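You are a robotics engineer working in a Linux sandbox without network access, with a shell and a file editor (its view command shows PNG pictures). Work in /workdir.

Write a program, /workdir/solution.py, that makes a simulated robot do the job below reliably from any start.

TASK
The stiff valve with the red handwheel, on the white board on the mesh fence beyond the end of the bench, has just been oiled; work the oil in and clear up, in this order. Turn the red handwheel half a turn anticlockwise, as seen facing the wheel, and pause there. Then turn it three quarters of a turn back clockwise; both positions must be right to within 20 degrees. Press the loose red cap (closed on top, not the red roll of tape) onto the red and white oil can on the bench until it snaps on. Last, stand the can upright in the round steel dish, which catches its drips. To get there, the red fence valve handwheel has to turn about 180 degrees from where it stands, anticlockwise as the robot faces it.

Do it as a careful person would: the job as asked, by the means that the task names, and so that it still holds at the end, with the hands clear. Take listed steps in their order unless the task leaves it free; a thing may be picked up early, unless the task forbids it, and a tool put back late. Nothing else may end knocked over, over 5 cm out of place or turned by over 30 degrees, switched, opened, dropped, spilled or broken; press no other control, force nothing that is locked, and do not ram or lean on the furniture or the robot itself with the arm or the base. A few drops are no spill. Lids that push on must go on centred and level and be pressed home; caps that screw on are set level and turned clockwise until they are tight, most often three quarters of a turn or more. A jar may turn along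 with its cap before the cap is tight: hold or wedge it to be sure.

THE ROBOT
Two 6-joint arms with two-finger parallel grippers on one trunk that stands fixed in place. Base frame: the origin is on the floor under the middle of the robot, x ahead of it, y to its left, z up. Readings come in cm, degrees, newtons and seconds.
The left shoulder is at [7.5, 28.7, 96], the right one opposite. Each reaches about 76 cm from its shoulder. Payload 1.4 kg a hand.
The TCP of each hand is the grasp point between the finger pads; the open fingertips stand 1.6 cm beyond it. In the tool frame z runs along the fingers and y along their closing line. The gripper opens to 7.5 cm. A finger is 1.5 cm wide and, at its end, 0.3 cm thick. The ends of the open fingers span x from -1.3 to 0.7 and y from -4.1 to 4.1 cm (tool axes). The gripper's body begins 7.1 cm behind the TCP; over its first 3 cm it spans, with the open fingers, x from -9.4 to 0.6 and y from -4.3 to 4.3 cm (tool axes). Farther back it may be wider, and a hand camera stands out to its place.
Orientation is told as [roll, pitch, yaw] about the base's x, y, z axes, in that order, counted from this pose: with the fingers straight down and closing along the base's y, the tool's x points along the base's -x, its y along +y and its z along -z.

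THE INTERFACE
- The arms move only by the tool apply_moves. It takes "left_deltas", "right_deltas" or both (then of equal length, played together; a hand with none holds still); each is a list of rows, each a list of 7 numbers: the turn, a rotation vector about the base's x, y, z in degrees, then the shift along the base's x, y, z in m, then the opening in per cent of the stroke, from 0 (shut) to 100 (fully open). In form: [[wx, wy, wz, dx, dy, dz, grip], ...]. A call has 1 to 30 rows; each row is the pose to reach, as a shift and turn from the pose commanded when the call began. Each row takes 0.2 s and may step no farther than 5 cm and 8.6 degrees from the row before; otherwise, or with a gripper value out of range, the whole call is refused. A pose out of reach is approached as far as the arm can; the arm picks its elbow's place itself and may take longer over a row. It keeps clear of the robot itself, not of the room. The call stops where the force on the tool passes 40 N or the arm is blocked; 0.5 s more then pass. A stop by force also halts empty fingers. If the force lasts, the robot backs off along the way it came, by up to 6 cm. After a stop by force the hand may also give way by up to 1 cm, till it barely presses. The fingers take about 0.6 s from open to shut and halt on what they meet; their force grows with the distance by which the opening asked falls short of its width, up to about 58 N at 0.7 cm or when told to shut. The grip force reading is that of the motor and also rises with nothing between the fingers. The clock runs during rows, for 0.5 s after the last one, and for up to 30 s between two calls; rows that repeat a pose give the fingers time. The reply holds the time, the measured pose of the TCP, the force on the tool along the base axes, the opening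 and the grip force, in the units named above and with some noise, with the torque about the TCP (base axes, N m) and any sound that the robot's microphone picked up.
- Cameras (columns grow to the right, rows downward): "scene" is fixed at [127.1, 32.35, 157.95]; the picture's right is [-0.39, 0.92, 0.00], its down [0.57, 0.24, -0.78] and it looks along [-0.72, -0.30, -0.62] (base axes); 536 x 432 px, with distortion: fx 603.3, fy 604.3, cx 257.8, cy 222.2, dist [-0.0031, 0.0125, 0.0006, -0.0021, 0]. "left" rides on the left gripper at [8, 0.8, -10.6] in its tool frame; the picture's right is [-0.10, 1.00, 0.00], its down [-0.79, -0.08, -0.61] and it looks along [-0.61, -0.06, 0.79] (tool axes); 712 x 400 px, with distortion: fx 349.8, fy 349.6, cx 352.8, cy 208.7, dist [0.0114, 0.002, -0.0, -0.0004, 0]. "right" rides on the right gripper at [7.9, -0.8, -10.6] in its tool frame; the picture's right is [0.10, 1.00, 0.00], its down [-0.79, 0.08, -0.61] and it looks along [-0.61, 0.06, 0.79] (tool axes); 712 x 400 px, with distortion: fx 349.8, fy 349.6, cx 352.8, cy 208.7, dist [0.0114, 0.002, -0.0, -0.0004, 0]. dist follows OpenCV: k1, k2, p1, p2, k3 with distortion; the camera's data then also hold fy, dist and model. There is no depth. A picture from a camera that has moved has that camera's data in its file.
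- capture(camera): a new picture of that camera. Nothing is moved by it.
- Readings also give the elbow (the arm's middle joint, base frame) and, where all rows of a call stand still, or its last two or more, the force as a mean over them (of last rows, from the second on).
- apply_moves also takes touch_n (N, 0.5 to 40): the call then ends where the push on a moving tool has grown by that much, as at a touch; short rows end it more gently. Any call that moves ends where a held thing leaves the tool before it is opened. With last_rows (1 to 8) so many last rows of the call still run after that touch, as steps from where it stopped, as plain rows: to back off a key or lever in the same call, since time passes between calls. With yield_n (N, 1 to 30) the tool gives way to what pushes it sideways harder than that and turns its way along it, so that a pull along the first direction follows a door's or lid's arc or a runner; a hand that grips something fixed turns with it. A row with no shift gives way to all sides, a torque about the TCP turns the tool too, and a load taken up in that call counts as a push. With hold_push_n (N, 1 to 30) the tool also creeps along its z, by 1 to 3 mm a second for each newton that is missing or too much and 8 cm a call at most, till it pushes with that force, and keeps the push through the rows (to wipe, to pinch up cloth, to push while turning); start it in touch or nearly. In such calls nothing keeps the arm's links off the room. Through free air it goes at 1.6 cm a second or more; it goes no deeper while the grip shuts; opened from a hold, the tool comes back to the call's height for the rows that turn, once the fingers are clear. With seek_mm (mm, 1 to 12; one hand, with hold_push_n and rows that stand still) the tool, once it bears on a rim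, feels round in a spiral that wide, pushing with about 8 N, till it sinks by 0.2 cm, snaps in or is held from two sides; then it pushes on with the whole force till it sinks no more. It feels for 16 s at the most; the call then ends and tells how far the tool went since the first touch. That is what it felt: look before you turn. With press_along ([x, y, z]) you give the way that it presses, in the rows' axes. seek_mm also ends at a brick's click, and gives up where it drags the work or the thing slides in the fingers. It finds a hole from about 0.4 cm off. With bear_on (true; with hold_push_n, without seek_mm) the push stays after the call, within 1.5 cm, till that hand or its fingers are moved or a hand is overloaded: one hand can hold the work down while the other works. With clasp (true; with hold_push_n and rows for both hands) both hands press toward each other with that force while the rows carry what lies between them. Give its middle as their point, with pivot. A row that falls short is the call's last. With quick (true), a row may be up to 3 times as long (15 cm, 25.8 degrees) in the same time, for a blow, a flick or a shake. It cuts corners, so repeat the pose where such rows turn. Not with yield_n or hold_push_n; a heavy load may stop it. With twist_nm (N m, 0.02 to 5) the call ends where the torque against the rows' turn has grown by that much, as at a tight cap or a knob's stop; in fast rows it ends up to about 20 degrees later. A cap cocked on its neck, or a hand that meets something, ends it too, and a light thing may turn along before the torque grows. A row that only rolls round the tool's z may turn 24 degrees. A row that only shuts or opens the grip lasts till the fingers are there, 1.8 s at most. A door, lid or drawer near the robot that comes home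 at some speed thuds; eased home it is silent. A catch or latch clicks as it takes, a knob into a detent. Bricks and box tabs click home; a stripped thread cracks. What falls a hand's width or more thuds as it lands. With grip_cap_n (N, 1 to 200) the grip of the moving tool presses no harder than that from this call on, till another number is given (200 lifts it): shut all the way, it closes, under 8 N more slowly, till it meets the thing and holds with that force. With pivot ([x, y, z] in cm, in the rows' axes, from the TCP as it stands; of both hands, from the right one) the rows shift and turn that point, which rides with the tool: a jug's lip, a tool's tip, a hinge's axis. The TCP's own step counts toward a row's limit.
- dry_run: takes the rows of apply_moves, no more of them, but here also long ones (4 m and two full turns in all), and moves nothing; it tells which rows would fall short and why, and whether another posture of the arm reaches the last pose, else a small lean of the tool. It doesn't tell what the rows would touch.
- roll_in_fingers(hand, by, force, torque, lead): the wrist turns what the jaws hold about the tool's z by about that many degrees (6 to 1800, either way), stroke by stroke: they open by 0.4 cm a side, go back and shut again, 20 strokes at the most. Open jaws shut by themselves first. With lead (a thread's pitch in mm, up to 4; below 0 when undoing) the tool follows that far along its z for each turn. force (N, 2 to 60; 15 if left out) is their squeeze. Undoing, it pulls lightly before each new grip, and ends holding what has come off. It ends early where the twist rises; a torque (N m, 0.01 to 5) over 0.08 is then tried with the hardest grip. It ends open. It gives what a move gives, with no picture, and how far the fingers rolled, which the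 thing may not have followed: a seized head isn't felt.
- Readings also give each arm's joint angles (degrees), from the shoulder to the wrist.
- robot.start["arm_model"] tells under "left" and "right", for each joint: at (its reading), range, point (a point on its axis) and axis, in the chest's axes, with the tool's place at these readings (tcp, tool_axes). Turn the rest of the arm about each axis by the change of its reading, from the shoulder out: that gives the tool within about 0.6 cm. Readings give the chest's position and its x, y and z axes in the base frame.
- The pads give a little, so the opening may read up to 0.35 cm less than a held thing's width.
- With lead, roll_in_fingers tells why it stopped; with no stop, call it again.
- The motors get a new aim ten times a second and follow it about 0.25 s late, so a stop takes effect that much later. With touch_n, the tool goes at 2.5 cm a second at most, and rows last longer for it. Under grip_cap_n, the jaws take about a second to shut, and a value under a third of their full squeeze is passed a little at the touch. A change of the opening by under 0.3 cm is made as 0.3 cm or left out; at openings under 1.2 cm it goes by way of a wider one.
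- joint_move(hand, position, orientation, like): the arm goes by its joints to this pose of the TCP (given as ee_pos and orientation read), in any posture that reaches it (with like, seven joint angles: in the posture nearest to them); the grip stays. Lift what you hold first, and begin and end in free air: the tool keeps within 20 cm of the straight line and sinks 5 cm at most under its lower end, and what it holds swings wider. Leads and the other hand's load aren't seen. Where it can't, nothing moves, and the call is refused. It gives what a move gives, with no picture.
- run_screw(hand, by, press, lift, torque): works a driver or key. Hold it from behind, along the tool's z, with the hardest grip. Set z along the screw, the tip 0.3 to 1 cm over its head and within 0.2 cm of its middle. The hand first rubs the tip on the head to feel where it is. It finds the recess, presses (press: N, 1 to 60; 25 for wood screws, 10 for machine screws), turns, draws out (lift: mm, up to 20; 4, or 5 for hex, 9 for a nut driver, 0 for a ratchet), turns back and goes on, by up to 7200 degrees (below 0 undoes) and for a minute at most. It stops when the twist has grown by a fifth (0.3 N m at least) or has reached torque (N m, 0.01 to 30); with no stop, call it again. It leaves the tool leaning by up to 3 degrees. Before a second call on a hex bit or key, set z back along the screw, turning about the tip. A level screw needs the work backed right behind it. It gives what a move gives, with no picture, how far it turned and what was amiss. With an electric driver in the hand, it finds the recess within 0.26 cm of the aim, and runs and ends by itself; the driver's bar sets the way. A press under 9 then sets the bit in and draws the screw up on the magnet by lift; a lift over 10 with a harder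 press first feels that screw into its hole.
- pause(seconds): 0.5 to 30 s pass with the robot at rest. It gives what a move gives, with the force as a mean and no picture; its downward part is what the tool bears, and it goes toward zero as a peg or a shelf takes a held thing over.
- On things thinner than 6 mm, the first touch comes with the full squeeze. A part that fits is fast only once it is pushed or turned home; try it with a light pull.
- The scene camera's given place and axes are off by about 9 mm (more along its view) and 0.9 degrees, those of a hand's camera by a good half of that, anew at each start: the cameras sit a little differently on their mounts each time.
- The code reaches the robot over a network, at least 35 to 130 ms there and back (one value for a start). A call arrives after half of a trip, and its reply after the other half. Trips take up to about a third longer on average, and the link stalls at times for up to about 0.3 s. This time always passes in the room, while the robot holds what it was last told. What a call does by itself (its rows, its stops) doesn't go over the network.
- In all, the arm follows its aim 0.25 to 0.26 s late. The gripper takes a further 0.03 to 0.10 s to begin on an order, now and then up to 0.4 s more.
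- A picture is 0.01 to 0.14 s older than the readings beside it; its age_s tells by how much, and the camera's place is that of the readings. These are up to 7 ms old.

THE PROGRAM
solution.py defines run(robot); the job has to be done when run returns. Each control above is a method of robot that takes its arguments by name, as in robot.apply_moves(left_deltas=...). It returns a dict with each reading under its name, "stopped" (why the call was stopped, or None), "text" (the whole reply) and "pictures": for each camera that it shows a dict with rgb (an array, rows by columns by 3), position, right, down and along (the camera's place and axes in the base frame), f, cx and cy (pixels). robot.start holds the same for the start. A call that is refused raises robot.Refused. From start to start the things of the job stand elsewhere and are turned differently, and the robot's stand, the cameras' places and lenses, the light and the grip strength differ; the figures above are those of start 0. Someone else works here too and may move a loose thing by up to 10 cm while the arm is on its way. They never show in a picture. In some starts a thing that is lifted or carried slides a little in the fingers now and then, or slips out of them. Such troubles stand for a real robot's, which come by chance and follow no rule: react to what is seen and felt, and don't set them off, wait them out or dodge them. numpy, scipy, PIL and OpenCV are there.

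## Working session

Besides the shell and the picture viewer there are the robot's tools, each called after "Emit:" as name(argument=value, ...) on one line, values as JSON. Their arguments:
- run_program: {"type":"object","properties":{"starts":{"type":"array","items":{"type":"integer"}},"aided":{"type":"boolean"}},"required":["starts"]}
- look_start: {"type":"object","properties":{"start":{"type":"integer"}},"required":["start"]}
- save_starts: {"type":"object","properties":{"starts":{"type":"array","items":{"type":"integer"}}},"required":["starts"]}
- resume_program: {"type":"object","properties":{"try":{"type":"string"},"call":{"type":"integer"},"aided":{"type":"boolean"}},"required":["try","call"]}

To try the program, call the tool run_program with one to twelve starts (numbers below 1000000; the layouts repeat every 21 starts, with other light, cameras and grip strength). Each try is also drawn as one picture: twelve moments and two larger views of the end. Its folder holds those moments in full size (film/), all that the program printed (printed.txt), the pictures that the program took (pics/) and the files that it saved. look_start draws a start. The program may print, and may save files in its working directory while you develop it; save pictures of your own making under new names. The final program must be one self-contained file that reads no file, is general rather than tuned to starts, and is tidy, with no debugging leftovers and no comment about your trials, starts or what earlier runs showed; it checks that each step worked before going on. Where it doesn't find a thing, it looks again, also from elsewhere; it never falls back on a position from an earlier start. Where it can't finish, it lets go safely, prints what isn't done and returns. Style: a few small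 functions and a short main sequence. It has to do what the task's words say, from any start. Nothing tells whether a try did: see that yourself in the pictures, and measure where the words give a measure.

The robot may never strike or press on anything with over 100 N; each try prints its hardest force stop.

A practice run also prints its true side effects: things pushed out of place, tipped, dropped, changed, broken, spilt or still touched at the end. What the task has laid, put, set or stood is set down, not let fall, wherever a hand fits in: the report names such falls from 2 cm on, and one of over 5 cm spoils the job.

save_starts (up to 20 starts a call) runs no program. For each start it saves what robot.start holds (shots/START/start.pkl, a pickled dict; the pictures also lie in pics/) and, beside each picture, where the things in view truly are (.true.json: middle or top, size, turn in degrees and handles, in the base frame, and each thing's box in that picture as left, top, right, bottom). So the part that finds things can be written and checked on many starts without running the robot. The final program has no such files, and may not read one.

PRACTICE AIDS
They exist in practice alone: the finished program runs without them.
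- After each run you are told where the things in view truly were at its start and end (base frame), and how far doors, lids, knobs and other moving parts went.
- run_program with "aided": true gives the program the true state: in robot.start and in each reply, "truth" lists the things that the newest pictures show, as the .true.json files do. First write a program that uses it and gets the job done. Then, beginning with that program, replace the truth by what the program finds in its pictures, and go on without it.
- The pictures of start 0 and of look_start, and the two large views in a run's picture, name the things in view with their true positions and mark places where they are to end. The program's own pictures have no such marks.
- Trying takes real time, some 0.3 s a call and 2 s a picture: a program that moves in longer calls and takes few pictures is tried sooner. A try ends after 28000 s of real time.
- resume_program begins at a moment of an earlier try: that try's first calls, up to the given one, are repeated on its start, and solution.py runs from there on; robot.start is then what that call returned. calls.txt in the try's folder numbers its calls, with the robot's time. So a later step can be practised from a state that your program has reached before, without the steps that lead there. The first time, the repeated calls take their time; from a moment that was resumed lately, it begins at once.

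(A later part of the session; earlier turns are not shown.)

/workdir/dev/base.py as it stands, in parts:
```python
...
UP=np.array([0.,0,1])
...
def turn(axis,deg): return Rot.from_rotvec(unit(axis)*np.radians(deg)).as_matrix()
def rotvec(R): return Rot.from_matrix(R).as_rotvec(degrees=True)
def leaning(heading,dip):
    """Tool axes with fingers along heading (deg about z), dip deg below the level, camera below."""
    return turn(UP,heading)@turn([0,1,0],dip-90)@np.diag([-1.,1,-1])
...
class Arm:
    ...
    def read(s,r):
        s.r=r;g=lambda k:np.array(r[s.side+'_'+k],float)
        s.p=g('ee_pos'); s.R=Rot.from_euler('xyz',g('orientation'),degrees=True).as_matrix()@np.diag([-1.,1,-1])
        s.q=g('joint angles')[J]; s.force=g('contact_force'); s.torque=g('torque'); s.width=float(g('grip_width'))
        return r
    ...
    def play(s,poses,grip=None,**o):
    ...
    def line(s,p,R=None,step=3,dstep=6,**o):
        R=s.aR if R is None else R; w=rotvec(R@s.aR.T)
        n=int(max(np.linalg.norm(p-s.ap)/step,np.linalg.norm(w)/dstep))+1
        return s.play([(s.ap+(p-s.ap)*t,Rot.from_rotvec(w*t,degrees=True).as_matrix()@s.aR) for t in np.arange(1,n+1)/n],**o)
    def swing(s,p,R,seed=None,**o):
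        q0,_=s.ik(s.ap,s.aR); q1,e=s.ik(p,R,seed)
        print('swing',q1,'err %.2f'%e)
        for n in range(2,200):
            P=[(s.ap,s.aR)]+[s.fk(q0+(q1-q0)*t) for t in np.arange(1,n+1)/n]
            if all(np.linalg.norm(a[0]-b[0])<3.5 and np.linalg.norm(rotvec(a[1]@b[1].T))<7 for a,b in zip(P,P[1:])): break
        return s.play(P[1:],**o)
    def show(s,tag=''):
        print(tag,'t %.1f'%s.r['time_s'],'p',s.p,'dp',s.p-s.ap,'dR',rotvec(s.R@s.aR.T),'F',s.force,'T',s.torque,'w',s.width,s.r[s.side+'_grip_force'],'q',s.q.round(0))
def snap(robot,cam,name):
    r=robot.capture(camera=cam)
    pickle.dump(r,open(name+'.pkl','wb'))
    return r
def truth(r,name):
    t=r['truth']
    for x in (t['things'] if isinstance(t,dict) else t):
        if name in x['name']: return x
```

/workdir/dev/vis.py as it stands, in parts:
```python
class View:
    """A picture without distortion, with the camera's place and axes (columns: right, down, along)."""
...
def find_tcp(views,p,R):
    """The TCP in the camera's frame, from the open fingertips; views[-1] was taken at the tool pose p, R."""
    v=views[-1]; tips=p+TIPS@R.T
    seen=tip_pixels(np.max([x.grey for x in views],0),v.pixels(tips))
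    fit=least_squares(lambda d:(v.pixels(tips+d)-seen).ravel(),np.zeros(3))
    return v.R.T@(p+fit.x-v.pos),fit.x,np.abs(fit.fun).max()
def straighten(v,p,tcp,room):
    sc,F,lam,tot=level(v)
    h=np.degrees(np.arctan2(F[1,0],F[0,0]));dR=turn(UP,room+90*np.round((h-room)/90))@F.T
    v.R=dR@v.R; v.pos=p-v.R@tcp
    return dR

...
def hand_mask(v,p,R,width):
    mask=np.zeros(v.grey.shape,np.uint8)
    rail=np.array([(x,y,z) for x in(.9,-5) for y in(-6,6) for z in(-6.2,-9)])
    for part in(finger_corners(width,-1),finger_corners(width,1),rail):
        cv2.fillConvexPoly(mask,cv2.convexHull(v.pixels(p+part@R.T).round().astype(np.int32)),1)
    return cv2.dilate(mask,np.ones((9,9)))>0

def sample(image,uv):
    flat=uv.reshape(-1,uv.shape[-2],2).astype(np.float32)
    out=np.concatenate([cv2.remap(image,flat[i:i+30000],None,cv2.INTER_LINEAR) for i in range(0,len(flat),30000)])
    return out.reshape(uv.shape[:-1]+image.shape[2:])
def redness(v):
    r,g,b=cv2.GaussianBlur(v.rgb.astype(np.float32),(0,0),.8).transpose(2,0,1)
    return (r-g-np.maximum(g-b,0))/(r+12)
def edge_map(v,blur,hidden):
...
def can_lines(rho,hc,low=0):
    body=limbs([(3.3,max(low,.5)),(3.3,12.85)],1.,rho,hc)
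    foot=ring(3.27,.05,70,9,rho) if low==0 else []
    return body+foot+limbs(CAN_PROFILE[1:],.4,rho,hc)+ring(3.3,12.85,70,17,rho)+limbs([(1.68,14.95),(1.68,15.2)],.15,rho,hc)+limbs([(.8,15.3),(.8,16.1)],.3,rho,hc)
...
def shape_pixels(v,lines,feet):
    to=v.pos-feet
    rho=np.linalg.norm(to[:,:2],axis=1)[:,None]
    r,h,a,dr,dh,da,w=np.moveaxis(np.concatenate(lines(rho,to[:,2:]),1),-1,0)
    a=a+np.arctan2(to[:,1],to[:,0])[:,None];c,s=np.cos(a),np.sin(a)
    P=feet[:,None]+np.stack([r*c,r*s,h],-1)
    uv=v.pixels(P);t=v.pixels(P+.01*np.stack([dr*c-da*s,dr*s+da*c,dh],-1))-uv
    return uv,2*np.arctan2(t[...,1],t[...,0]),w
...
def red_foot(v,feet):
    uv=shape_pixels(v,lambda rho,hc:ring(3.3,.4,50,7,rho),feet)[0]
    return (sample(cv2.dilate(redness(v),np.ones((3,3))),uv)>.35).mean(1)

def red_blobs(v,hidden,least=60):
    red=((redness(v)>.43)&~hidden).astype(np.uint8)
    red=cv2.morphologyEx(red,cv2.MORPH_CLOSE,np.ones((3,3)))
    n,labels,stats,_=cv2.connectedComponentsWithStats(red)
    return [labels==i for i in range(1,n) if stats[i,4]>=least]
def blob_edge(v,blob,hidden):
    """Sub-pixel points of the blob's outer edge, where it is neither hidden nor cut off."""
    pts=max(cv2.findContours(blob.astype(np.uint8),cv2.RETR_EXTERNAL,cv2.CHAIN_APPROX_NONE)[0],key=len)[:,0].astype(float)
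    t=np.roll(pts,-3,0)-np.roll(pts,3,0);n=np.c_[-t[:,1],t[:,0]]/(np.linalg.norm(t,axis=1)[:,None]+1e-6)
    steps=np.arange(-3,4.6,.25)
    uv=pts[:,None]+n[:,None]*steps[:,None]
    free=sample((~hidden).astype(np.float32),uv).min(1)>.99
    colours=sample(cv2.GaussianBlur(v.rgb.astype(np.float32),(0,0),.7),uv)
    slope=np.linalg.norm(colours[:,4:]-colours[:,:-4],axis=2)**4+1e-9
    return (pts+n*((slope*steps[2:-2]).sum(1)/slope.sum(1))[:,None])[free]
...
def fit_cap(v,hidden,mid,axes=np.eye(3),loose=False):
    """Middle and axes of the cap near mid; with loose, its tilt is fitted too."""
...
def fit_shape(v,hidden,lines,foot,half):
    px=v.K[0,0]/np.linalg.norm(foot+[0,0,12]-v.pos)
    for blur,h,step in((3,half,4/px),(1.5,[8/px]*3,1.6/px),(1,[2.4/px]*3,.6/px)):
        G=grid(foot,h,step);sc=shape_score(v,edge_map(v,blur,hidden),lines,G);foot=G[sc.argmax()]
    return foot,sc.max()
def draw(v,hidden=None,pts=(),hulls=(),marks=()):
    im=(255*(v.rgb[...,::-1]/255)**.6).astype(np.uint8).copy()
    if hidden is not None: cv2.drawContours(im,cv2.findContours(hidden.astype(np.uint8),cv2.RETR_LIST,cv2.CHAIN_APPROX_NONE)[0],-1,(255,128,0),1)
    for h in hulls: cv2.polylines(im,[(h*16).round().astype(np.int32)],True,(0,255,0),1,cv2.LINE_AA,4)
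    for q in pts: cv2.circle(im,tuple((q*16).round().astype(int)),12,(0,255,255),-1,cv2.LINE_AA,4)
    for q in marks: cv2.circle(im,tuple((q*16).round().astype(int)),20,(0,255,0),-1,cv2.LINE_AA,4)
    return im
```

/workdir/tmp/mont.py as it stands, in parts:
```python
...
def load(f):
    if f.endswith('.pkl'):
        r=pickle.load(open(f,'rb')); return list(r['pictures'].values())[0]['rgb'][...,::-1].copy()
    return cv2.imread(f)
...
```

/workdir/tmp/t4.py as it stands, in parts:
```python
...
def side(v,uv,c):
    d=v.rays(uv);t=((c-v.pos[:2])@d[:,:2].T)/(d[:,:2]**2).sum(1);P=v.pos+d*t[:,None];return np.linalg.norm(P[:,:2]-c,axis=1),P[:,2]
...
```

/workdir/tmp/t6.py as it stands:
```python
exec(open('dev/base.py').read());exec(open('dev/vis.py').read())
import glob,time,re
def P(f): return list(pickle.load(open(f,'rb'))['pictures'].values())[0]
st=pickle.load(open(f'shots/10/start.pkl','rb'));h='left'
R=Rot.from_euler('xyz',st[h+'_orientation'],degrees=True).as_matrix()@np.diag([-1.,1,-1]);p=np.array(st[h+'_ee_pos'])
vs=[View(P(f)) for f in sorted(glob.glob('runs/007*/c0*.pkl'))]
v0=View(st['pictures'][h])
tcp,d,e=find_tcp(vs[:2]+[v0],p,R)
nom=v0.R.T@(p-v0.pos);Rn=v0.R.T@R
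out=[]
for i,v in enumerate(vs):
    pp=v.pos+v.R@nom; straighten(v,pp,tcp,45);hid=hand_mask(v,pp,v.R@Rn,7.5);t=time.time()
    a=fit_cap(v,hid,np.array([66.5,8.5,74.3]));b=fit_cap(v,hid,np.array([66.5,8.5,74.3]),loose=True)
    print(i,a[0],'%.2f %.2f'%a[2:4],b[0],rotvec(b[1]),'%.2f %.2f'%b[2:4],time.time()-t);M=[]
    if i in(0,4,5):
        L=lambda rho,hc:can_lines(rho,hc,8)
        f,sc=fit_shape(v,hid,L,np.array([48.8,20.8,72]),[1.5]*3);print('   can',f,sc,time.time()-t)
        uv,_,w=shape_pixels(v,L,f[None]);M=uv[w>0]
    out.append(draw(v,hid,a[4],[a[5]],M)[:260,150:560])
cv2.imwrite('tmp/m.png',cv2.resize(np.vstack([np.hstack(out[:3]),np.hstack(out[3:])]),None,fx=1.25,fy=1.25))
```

Emit:
run_program(starts=[10,8], aided=true)

```text
start 10: the program ran to its end; ended at 17 s after 31 calls; force stops 0; side effects: none; picture: runs/009_start10/film.png
truly, at the start (base frame, cm): red fence valve handwheel middle [40.9, -31.3, 68.4], turned to 360.0 degrees (shut 0.0, open 1440.0); penetrating oil can middle [48.8, 20.8, 80.1], turned -46.0 degrees; steel parts dish middle [49.6, 41.6, 74.1], turned -78.0 degrees; red tie tab middle [52.5, -33.1, 76.9], turned to -0.0 degrees (shut 0.0, open 25.0)
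truly, at the end (base frame, cm): red fence valve handwheel middle [40.9, -31.3, 68.4], turned to 360.0 degrees (shut 0.0, open 1440.0); penetrating oil can middle [48.8, 20.8, 80.1], turned -46.0 degrees; steel parts dish middle [49.6, 41.6, 74.1], turned -78.0 degrees; brass test port cap middle [79.3, 15.4, 78.9], turned 135.0 degrees; lid middle [66.5, 8.5, 74.3], turned 135.0 degrees; white valve adapter middle [68.9, 51.3, 74.8], turned -150.0 degrees; green bench valve handwheel middle [87.3, 38.5, 80.6], turned to 0.0 degrees (shut 0.0, open 1440.0); copper elbow middle [56.6, 56.6, 73.2], turned 135.0 degrees; copper elbow middle [65.1, 65.1, 73.2], turned 135.0 degrees; red tie tab middle [52.5, -33.1, 76.9], turned to -0.0 degrees (shut 0.0, open 25.0)
truly, parts that move: red fence valve handwheel turns from 0 (shut) to 1440 (open) degrees: 360 at the start, 360 to 360 on the way, 360 at the end; red tie tab turns from 0 (shut) to 25 (open) degrees: -0 at the start, -0 to -0 on the way, -0 at the end; green bench valve handwheel turns from 0 (shut) to 1440 (open) degrees: 0 at the start, 0 to 0 on the way, 0 at the end
swing [ 0.01 22.37 88.37 21.27 90.01  0.  ] err 0.00
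 t 2.7 p [57.9  29.96 98.  ] dp [-0.1  -0.04 -0.  ] dR [-0.07  0.6  -0.07] F [-10.6  -0.3  -3.4] T [0.01 0.   0.07] w 7.51 0.1 q [ 0. 23. 88. 22. 90.  0.]
  2.0 [1.65 1.59 1.25 1.98 1.57 1.78] [1.35 1.55 1.15]
  0.0 [0.58 1.32 0.03 1.15 0.4  0.19] [1.4  2.35 1.11]
 -0.3 [ 0.04  0.53 -0.59  0.26  0.    0.09] [1.11 2.22 1.07]
 -0.6 [-0.13  0.37 -0.55 -0.42 -0.3  -0.35] [1.08 2.18 0.88]
 -1.0 [-0.52  0.1  -1.27 -0.33 -0.53 -0.54] [1.02 2.27 1.06]
 -1.5 [-1.09 -0.6  -1.45 -0.85 -1.02 -1.32] [1.09 2.41 0.78]
 -2.0 [-1.64 -1.39 -1.71 -1.49 -1.73 -1.79] [0.68 2.95 1.1 ]
  0.0 [-0.14 -1.03  0.14 -0.71 -0.19 -0.16] [1.14 2.27 1.26]
  0.3 [-0.01 -0.31  0.25 -0.15 -0.01  0.26] [1.17 2.18 1.31]
  0.6 [ 0.18 -0.23  0.81 -0.07  0.18  0.26] [1.2  2.18 1.5 ]
  1.0 [0.76 0.33 0.75 0.72 0.78 0.94] [1.32 2.2  1.21]
  1.5 [1.22 0.56 1.49 0.96 1.13 0.93] [1.21 2.06 1.12]
  2.0 [1.76 1.53 1.64 2.07 1.93 1.66] [1.4  2.06 1.19]
  1.0 [1.37 1.44 1.49 1.28 1.22 1.06] [1.34 2.43 0.77]
  0.0 [ 0.06  0.72  0.72  0.26  0.07 -0.03] [1.33 2.45 0.69]

start 8: the program ran to its end; ended at 16 s after 31 calls; force stops 0; side effects: none; picture: runs/009_start8/film.png
truly, at the start (base frame, cm): red fence valve handwheel middle [44.5, -27.8, 68.4], turned to 360.0 degrees (shut 0.0, open 1440.0); penetrating oil can middle [63.3, 24.8, 80.1], turned -87.0 degrees; steel parts dish middle [57.1, 37.6, 74.1], turned -45.0 degrees; red tie tab middle [56.1, -29.5, 76.9], turned to -0.0 degrees (shut 0.0, open 25.0)
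truly, at the end (base frame, cm): red fence valve handwheel middle [44.5, -27.8, 68.4], turned to 360.0 degrees (shut 0.0, open 1440.0); penetrating oil can middle [63.3, 24.8, 80.1], turned -87.0 degrees; steel parts dish middle [57.1, 37.6, 74.1], turned -45.0 degrees; lid middle [70.0, 12.0, 74.3], turned 135.0 degrees; brass test port cap middle [82.9, 18.9, 78.9], turned 135.0 degrees; copper elbow middle [60.1, 60.1, 73.2], turned 135.0 degrees; green bench valve handwheel middle [90.9, 42.1, 80.6], turned to 0.0 degrees (shut 0.0, open 1440.0); white valve adapter middle [78.8, 54.7, 74.8], turned -150.0 degrees
truly, parts that move: red fence valve handwheel turns from 0 (shut) to 1440 (open) degrees: 360 at the start, 360 to 360 on the way, 360 at the end; red tie tab turns from 0 (shut) to 25 (open) degrees: -0 at the start, -0 to -0 on the way, -0 at the end; green bench valve handwheel turns from 0 (shut) to 1440 (open) degrees: 0 at the start, 0 to 0 on the way, 0 at the end
swing [ 0.   22.34 88.38 21.28 90.    0.  ] err 0.00
 t 2.4 p [57.84 29.73 98.37] dp [-0.16 -0.27  0.37] dR [-0.2  -0.    0.08] F [-4.5  0.3  0.5] T [-0.06  0.08  0.01] w 7.5 0.0 q [ 0. 22. 88. 22. 90.  0.]
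  2.0 [1.66 1.38 1.64 1.91 1.75 1.65] [ 6.08  0.2  -3.16]
  0.0 [0.2  0.87 0.57 0.56 0.14 0.14] [ 6.21  0.32 -2.87]
 -0.3 [0.21 0.37 0.18 0.14 0.21 0.01] [ 6.11  0.32 -3.12]
 -0.6 [-0.32  0.15 -0.49 -0.17 -0.34 -0.48] [ 6.31  0.35 -2.73]
 -1.0 [-0.65 -0.25 -0.61 -0.45 -0.35 -0.56] [ 6.29  0.39 -2.76]
 -1.5 [-1.22 -0.71 -1.11 -1.07 -1.08 -0.96] [ 6.38  0.37 -2.13]
 -2.0 [-1.72 -1.14 -1.84 -1.5  -1.69 -1.84] [ 6.37  0.41 -2.29]
  0.0 [-0.2  -0.69 -0.85  0.04 -0.13 -0.46] [ 6.21  0.11 -2.54]
  0.3 [ 0.15 -0.42 -0.03  0.04  0.24  0.03] [ 6.13  0.1  -2.49]
  0.6 [0.32 0.11 0.07 0.52 0.29 0.08] [ 6.1   0.15 -2.57]
  1.0 [0.83 0.37 0.59 0.94 0.64 0.71] [ 5.98  0.2  -3.  ]
  1.5 [1.24 0.63 1.4  1.18 1.07 1.38] [ 6.11  0.24 -2.79]
  2.0 [1.77 1.35 1.71 1.76 1.72 1.73] [ 6.03  0.18 -3.09]
  1.0 [1.17 1.39 1.45 1.56 0.98 1.14] [ 6.18  0.33 -3.33]
  0.0 [0.14 0.88 0.3  0.62 0.14 0.23] [ 6.2   0.35 -3.38]
```

```bash
cd /workdir; cat > tmp/t7.py <<'E'
exec(open('dev/base.py').read());exec(open('dev/vis.py').read())
def P(f): return list(pickle.load(open(f,'rb'))['pictures'].values())[0]
def red2(v):
    im=cv2.GaussianBlur(v.rgb.astype(np.float32),(0,0),.8)
    white=np.median(im[v.grey>np.median(v.grey)],0);r,g,b=(im*white[1]/white).transpose(2,0,1)
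    return (r-g-1.5*np.maximum(g-b,0))/(r+12)
vs=[View(P('runs/007_start10/c03.pkl')),View(P('runs/006_start19/w03.pkl'))]+[View(pickle.load(open(f'shots/{s}/start.pkl','rb'))['pictures']['scene']) for s in(19,21)]
out=[]
for v in vs:
    r=red2(v);im=draw(v)
    for t,c in((.2,(0,255,0)),(.35,(255,255,0))):
        cv2.drawContours(im,cv2.findContours((r>t).astype(np.uint8),cv2.RETR_LIST,cv2.CHAIN_APPROX_NONE)[0],-1,c,1)
    out.append(im)
print(vs[0].rgb[160,395:425:2],red2(vs[0])[160,395:425:2])
C=np.zeros((832,1424,3),np.uint8);C[:400]=np.hstack(out[:2]);C[400:,:1072]=np.hstack(out[2:]);cv2.imwrite('tmp/m.png',C)
E
python3 tmp/t7.py | tr -d '\n' | tr -s ' '
```

```text
[[ 59 25 23] [ 57 24 23] [ 58 25 24] [ 57 26 25] [ 57 27 26] [ 65 33 31] [ 75 39 38] [ 83 44 42] [ 98 55 53] [115 82 79] [168 154 151] [167 159 154] [165 156 153] [166 157 153] [168 158 154]] [ 0.42 0.43 0.42 0.4 0.38 0.36 0.37 0.36 0.31 0.18 0.02 -0.02 -0.02 -0.02 -0.02]
```

View /workdir/tmp/m.png

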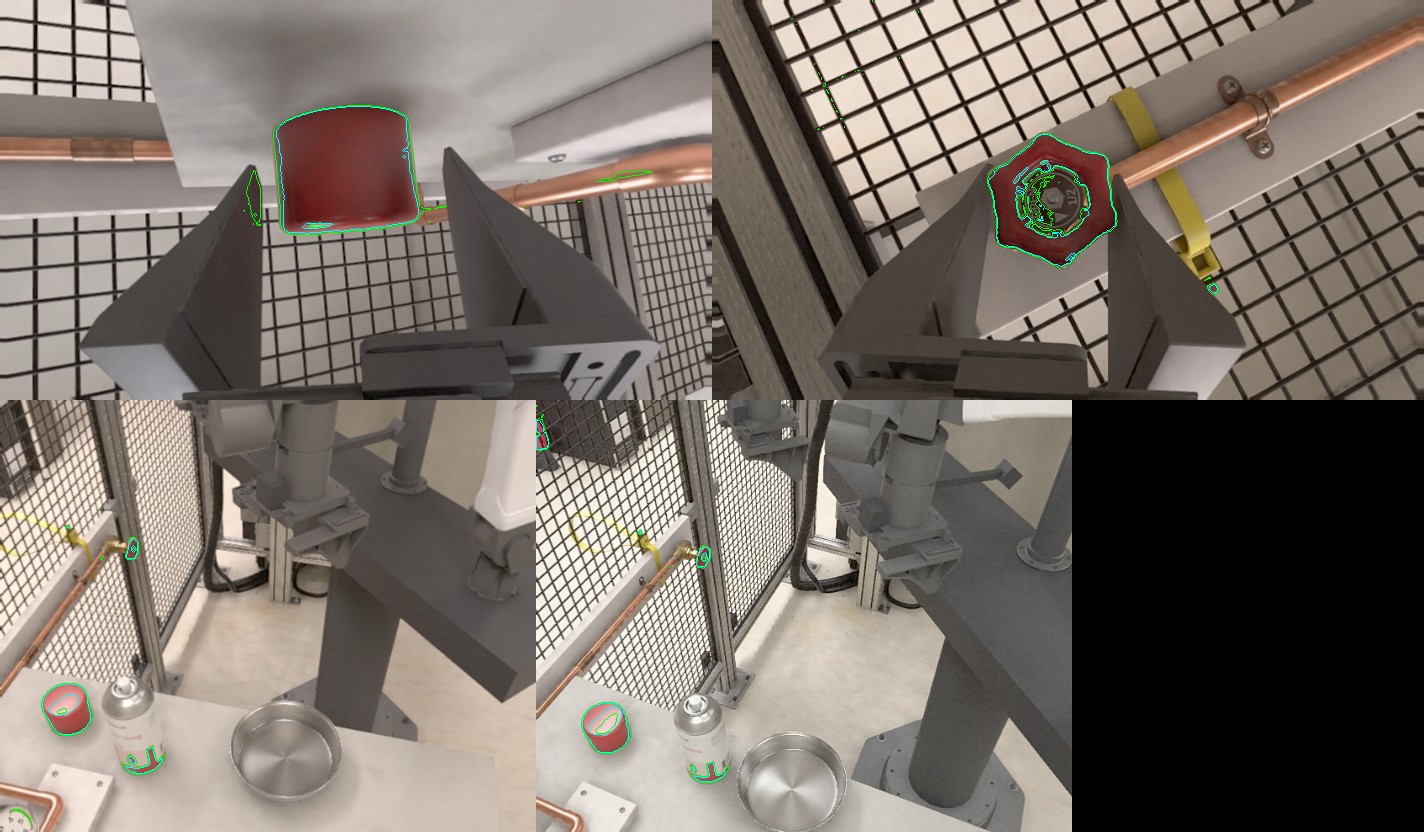

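```bash
cd /workdir; python3 - <<'E'
s=open('dev/vis.py').read()
s=s.replace('''    r,g,b=cv2.GaussianBlur(v.rgb.astype(np.float32),(0,0),.8).transpose(2,0,1)
    return (r-g-np.maximum(g-b,0))/(r+12)''','''    white=np.median(v.rgb[v.grey>np.median(v.grey)],0).astype(np.float32)
    r,g,b=(cv2.GaussianBlur(v.rgb.astype(np.float32),(0,0),.8)*white[1]/white).transpose(2,0,1)
    return (r-g-1.5*np.maximum(g-b,0))/(r+12)''')
s=s.replace("(redness(v)>.43)","(redness(v)>.25)").replace("cv2.MORPH_CLOSE,np.ones((3,3))","cv2.MORPH_OPEN,np.ones((3,3))").replace(">.35).mean(1)",">.25).mean(1)")
s=s.replace("colours=sample(cv2.GaussianBlur(v.rgb.astype(np.float32),(0,0),.7),uv)","colours=sample(cv2.GaussianBlur((v.rgb.astype(np.float32)/64)**2.2,(0,0),.7),uv)").replace("steps=np.arange(-3,4.6,.25)","steps=np.arange(-3.5,3.6,.25)").replace("**4+1e-9","**4+1e-15")
open('dev/vis.py','w').write(s)
E
python3 tmp/t6.py
cat > dev/mid.py <<'E'
NUM=[0]
def look(arm,tag=''):
    pic=arm.robot.capture(camera=arm.side)['pictures'][arm.side]
    v=View(pic);dR=straighten(v,arm.p,arm.tcp_cam,45);v.tool=dR@arm.R;v.p=arm.p;v.dR=dR
    v.hidden=hand_mask(v,v.p,v.tool,arm.width);v.name='%02d_%s_%s'%(NUM[0],arm.side[0],tag);NUM[0]+=1
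    pickle.dump(dict(pic=pic,p=arm.p,R=arm.R,tcp=arm.tcp_cam,width=arm.width),open(v.name+'.pkl','wb'))
    arm.dR=dR
    return v
def reach(arm,p,R,tol=.15,tries=5,step=2):
    """R is the true orientation wanted."""
    R=arm.dR.T@R
    arm.line(p,R,step=step)
    for i in range(tries):
        e=p-arm.p;w=rotvec(R@arm.R.T)
        if np.linalg.norm(e)<tol and np.linalg.norm(w)<1: break
        arm.play([(arm.ap+.8*e,Rot.from_rotvec(.7*w,degrees=True).as_matrix()@arm.aR)])
    print('   reach',i,(p-arm.p),rotvec(R@arm.R.T))
def seecap(v,mid,axes=np.eye(3),loose=False):
    a=fit_cap(v,v.hidden,mid,axes,loose)
    print(v.name,'cap',a[0],'rel',a[0]-v.p,'tilt',rotvec(a[1]),'%.2f %.2f'%a[2:4],'dR',rotvec(v.dR));v.marks=getattr(v,'marks',())
    cv2.imwrite(v.name+'.png',draw(v,v.hidden,a[4],[a[5]],v.marks));return a
def seecan(v,foot,half=1.2):
    L=lambda rho,hc:can_lines(rho,hc,8)
    hid=v.hidden|(cv2.dilate((redness(v)>.25).astype(np.uint8),np.ones((7,7)))>0)
    f,sc=fit_shape(v,hid,L,foot,[half]*3);print(v.name,'can',f,'%.2f'%sc)
    uv,_,w=shape_pixels(v,L,f[None]);v.marks=uv[w>0]
    cv2.imwrite(v.name+'.png',draw(v,v.hidden,marks=v.marks));return f
E
cat > dev/e6.py <<'E'
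def run(robot):
    L=Arm(robot,'left')
    w=np.array(truth(robot.start,'handwheel')['centre']); cap=w+[25.6,39.8,5.9]
    can=np.array(truth(robot.start,'oil can')['centre'])-[0,0,8.1]
    hd=lambda p:np.degrees(np.arctan2(p[1]-30,p[0]-6))
    h=hd(cap);f=turn(UP,h)@[1,0,0];R=leaning(h,42)
    vs=[View(robot.start['pictures']['left'])]
    L.swing(np.array([40,24,106.]),leaning(-8,85));vs.append(View(robot.capture(camera='left')['pictures']['left']))
    L.tcp_cam,d,e=find_tcp(vs,L.p,L.R);print(L.tcp_cam,d,e)
    v=look(L,'survey')
    L.swing(cap-5*f+22*UP,leaning(h,48))
    reach(L,cap-4*f+4*UP,R,.4);a=seecap(look(L),cap);cap=a[0]
    reach(L,cap-3*f+1.2*UP,R);a=seecap(look(L),cap);cap=a[0]
    reach(L,cap+1.0*UP,R);a=seecap(look(L),cap);cap=a[0]
    L.play([(L.ap,L.aR)]*7,grip=0,grip_cap_n=40);L.show('gripped')
    a=seecap(look(L),cap,loose=True)
    L.line(L.ap+19*UP);L.show('lifted')
    v=look(L);a=seecap(v,L.p-UP,loose=True);inhand=v.tool.T@(a[0]-v.p)
    h=hd(can);f=turn(UP,h)@[1,0,0];R=leaning(h,42)
    L.line(can+22*UP-R@inhand,leaning(h,60));v=look(L);can=seecan(v,can,1.5);a=seecap(v,v.p+v.tool@inhand,v.tool@R.T,loose=True)
    for z in (19.3,18,16.8,16):
        reach(L,can+z*UP-R@inhand,R);L.show()
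        v=look(L);c=seecan(v,can,.8);a=seecap(v,v.p+v.tool@inhand,loose=True);inhand=v.tool.T@(a[0]-v.p)
        print('  cap-can',a[0]-c);can=c
    for k in range(8):
        r=L.line(L.ap-.6*UP,step=.3);L.show('press');print([l for l in r['text'].split('\n') if 'sound' in l or 'click' in l])
        v=look(L);c=seecan(v,can,.8);a=seecap(v,v.p+v.tool@inhand,loose=True);print('  cap-can',a[0]-c)
        if r['stopped'] or L.force[2]>28 or 'click' in r['text']: print(r['text']);break
    snap(robot,'scene','sc')
    L.line(L.p+3*UP,step=1);L.show('lift')
    v=look(L);c=seecan(v,can+UP*1.5,1.8);a=seecap(v,v.p+v.tool@inhand,loose=True);print('  cap-can',a[0]-c)
    L.line(L.ap-3*UP,step=1);L.play([(L.ap,L.aR)]*4,grip=100);L.line(L.ap-6*R[:,2])
E
cat dev/base.py dev/vis.py dev/mid.py dev/e6.py > solution.py
```

```text
0 [67.75  7.74 73.47] 0.99 0.95 [67.78  7.73 73.42] [-0.9  -1.63  0.  ] 0.99 0.95 0.049880266189575195
   can [49.81 20.42 70.74] 0.5698106229627735 0.14831852912902832
1 [68.3   7.47 75.67] 1.00 0.96 [68.33  7.46 75.64] [0.25 1.35 0.  ] 1.00 0.96 0.06731343269348145
2 [67.09  8.03 74.78] 1.00 0.98 [67.09  8.03 74.72] [-0.79 -1.82  0.  ] 0.99 0.98 0.04978823661804199
3 [66.9   8.03 74.91] 0.92 0.96 [67.01  7.98 74.89] [-0.79 -1.26  0.  ] 0.94 0.96 0.0653989315032959
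4 [67.48  7.94 74.42] 0.78 0.79 [67.62  7.86 74.31] [-0.81 -1.89  0.  ] 0.78 0.79 0.0685579776763916
   can [50.03 20.37 71.82] 0.1968647305599889 0.21069073677062988
5 [67.06  8.29 74.45] 0.63 0.44 [66.39  8.71 74.71] [26.25 40.46  0.  ] 0.57 0.44 0.09017014503479004
   can [49.5  20.56 71.95] 0.4296588186221913 0.2559020519256592
```

Emit:
run_program(starts=[10], aided=true)

```text
start 10: the program ran to its end; ended at 49 s after 60 calls; force stops 0; side effects: none; picture: runs/010_start10/film.png
truly, at the start (base frame, cm): red fence valve handwheel middle [40.9, -31.3, 68.4], turned to 360.0 degrees (shut 0.0, open 1440.0); penetrating oil can middle [48.8, 20.8, 80.1], turned -46.0 degrees; steel parts dish middle [49.6, 41.6, 74.1], turned -78.0 degrees; red tie tab middle [52.5, -33.1, 76.9], turned to -0.0 degrees (shut 0.0, open 25.0)
truly, at the end (base frame, cm): red fence valve handwheel middle [40.9, -31.3, 68.4], turned to 360.0 degrees (shut 0.0, open 1440.0); penetrating oil can middle [48.9, 20.9, 80.1], turned -48.0 degrees; steel parts dish middle [49.6, 41.6, 74.1], turned -78.0 degrees; lid middle [63.0, 17.0, 74.3], turned 11.0 degrees; brass test port cap middle [79.3, 15.4, 78.9], turned 135.0 degrees; white valve adapter middle [68.9, 51.3, 74.8], turned -150.0 degrees; copper elbow middle [56.6, 56.6, 73.2], turned 135.0 degrees; green bench valve handwheel middle [87.3, 38.5, 80.6], turned to 0.0 degrees (shut 0.0, open 1440.0); red tie tab middle [52.5, -33.1, 76.9], turned to -0.0 degrees (shut 0.0, open 25.0)
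truly, parts that move: red fence valve handwheel turns from 0 (shut) to 1440 (open) degrees: 360 at the start, 360 to 360 on the way, 360 at the end; red tie tab turns from 0 (shut) to 25 (open) degrees: -0 at the start, -0 to -0 on the way, -0 at the end; green bench valve handwheel turns from 0 (shut) to 1440 (open) degrees: 0 at the start, 0 to 0 on the way, 0 at the end
34 88.22] rel [-0.02 -0.02 -0.63] tilt [0.26 2.05 0.  ] 0.99 0.98 dR [1.47 1.74 1.19]
  cap-can [ 0.25 -0.03 15.66]
press t 35.4 p [50.3  20.2  88.92] dp [ 1.02 -0.13  2.07] dR [-0.51 -3.27 -0.16] F [-2.7  1.3  5.7] T [0.09 0.27 0.04] w 6.46 35.4 q [ 12.  14. 126. -13.  88.   0.]
[]
13_l_ can [49.95 20.21 72.8 ] 0.19
13_l_ cap [50.29 20.17 88.3 ] rel [-0.01 -0.03 -0.62] tilt [0.63 3.58 0.  ] 0.98 0.98 dR [1.47 1.67 1.38]
  cap-can [ 0.34 -0.04 15.5 ]
press t 36.6 p [50.79 20.12 88.96] dp [ 1.51 -0.21  2.71] dR [-0.81 -4.74 -0.16] F [-2.2  0.3  8.2] T [0.12 0.27 0.02] w 6.46 34.9 q [ 12.  14. 126. -16.  88.   0.]
[]
14_l_ can [50.39 20.18 73.  ] 0.16
14_l_ cap [50.8  20.09 88.35] rel [ 0.01 -0.03 -0.61] tilt [1.2  5.08 0.  ] 0.98 0.98 dR [1.41 1.68 1.44]
  cap-can [ 0.41 -0.09 15.34]
press t 37.9 p [51.23 19.97 88.97] dp [ 1.95 -0.36  3.32] dR [-1.13 -6.01 -0.13] F [-1.6  1.3  7.2] T [0.08 0.26 0.04] w 6.46 35.1 q [ 12.  15. 127. -18.  88.   0.]
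[]
15_l_ can [50.2  20.27 71.91] 0.11
15_l_ cap [51.23 19.94 88.37] rel [ 0.   -0.03 -0.6 ] tilt [1.61 6.63 0.  ] 0.88 0.98 dR [1.38 1.65 1.38]
  cap-can [ 1.04 -0.32 16.46]
press t 39.1 p [51.59 19.93 88.98] dp [ 2.31 -0.4   3.93] dR [-1.49 -7.56 -0.11] F [-0.3  0.5  9.1] T [ 0.08  0.24 -0.01] w 6.46 34.7 q [ 12.  16. 127. -21.  88.   0.]
[]
16_l_ can [50.38 20.32 72.02] 0.12
16_l_ cap [51.6  19.91 88.35] rel [ 0.01 -0.02 -0.63] tilt [2.13 8.77 0.  ] 0.91 0.97 dR [1.43 1.68 1.22]
  cap-can [ 1.22 -0.41 16.32]
press t 40.4 p [52.06 19.75 88.98] dp [ 2.78 -0.58  4.53] dR [-1.75 -8.84 -0.11] F [-1.1  1.2  9.4] T [0.11 0.25 0.03] w 6.46 34.0 q [ 12.  16. 127. -23.  88.   0.]
[]
17_l_ can [49.47 20.95 72.9 ] 0.13
17_l_ cap [52.07 19.73 88.35] rel [ 0.01 -0.02 -0.63] tilt [ 2.62 10.55  0.  ] 0.86 0.97 dR [1.34 1.67 1.5 ]
  cap-can [ 2.61 -1.23 15.45]
press t 41.7 p [52.48 19.69 88.95] dp [ 3.2  -0.64  5.1 ] dR [ -2.05 -10.1   -0.1 ] F [-2.   0.5  9.4] T [0.11 0.3  0.01] w 6.46 34.2 q [ 12.  17. 128. -26.  88.   0.]
[]
18_l_ can [49.78 20.93 72.62] 0.11
18_l_ cap [52.67 19.53 88.52] rel [ 0.19 -0.16 -0.43] tilt [1.95 8.29 0.  ] 0.68 0.95 dR [1.27 1.65 1.67]
  cap-can [ 2.88 -1.39 15.91]
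lift t 44.4 p [52.16 19.81 91.02] dp [-0.32  0.12 -0.93] dR [ 0.3   1.05 -0.24] F [-0.8 -0.2 -3.8] T [ 0.01 -0.06 -0.02] w 6.46 33.5 q [ 12.  16. 114.   0.  88.   0.]
19_l_ can [50.43 20.29 72.06] 0.16
19_l_ cap [51.85 19.86 90.6 ] rel [-0.31  0.05 -0.42] tilt [ 4.01 17.36  0.  ] 0.69 0.96 dR [1.66 1.93 0.93]
  cap-can [ 1.43 -0.43 18.54]
```

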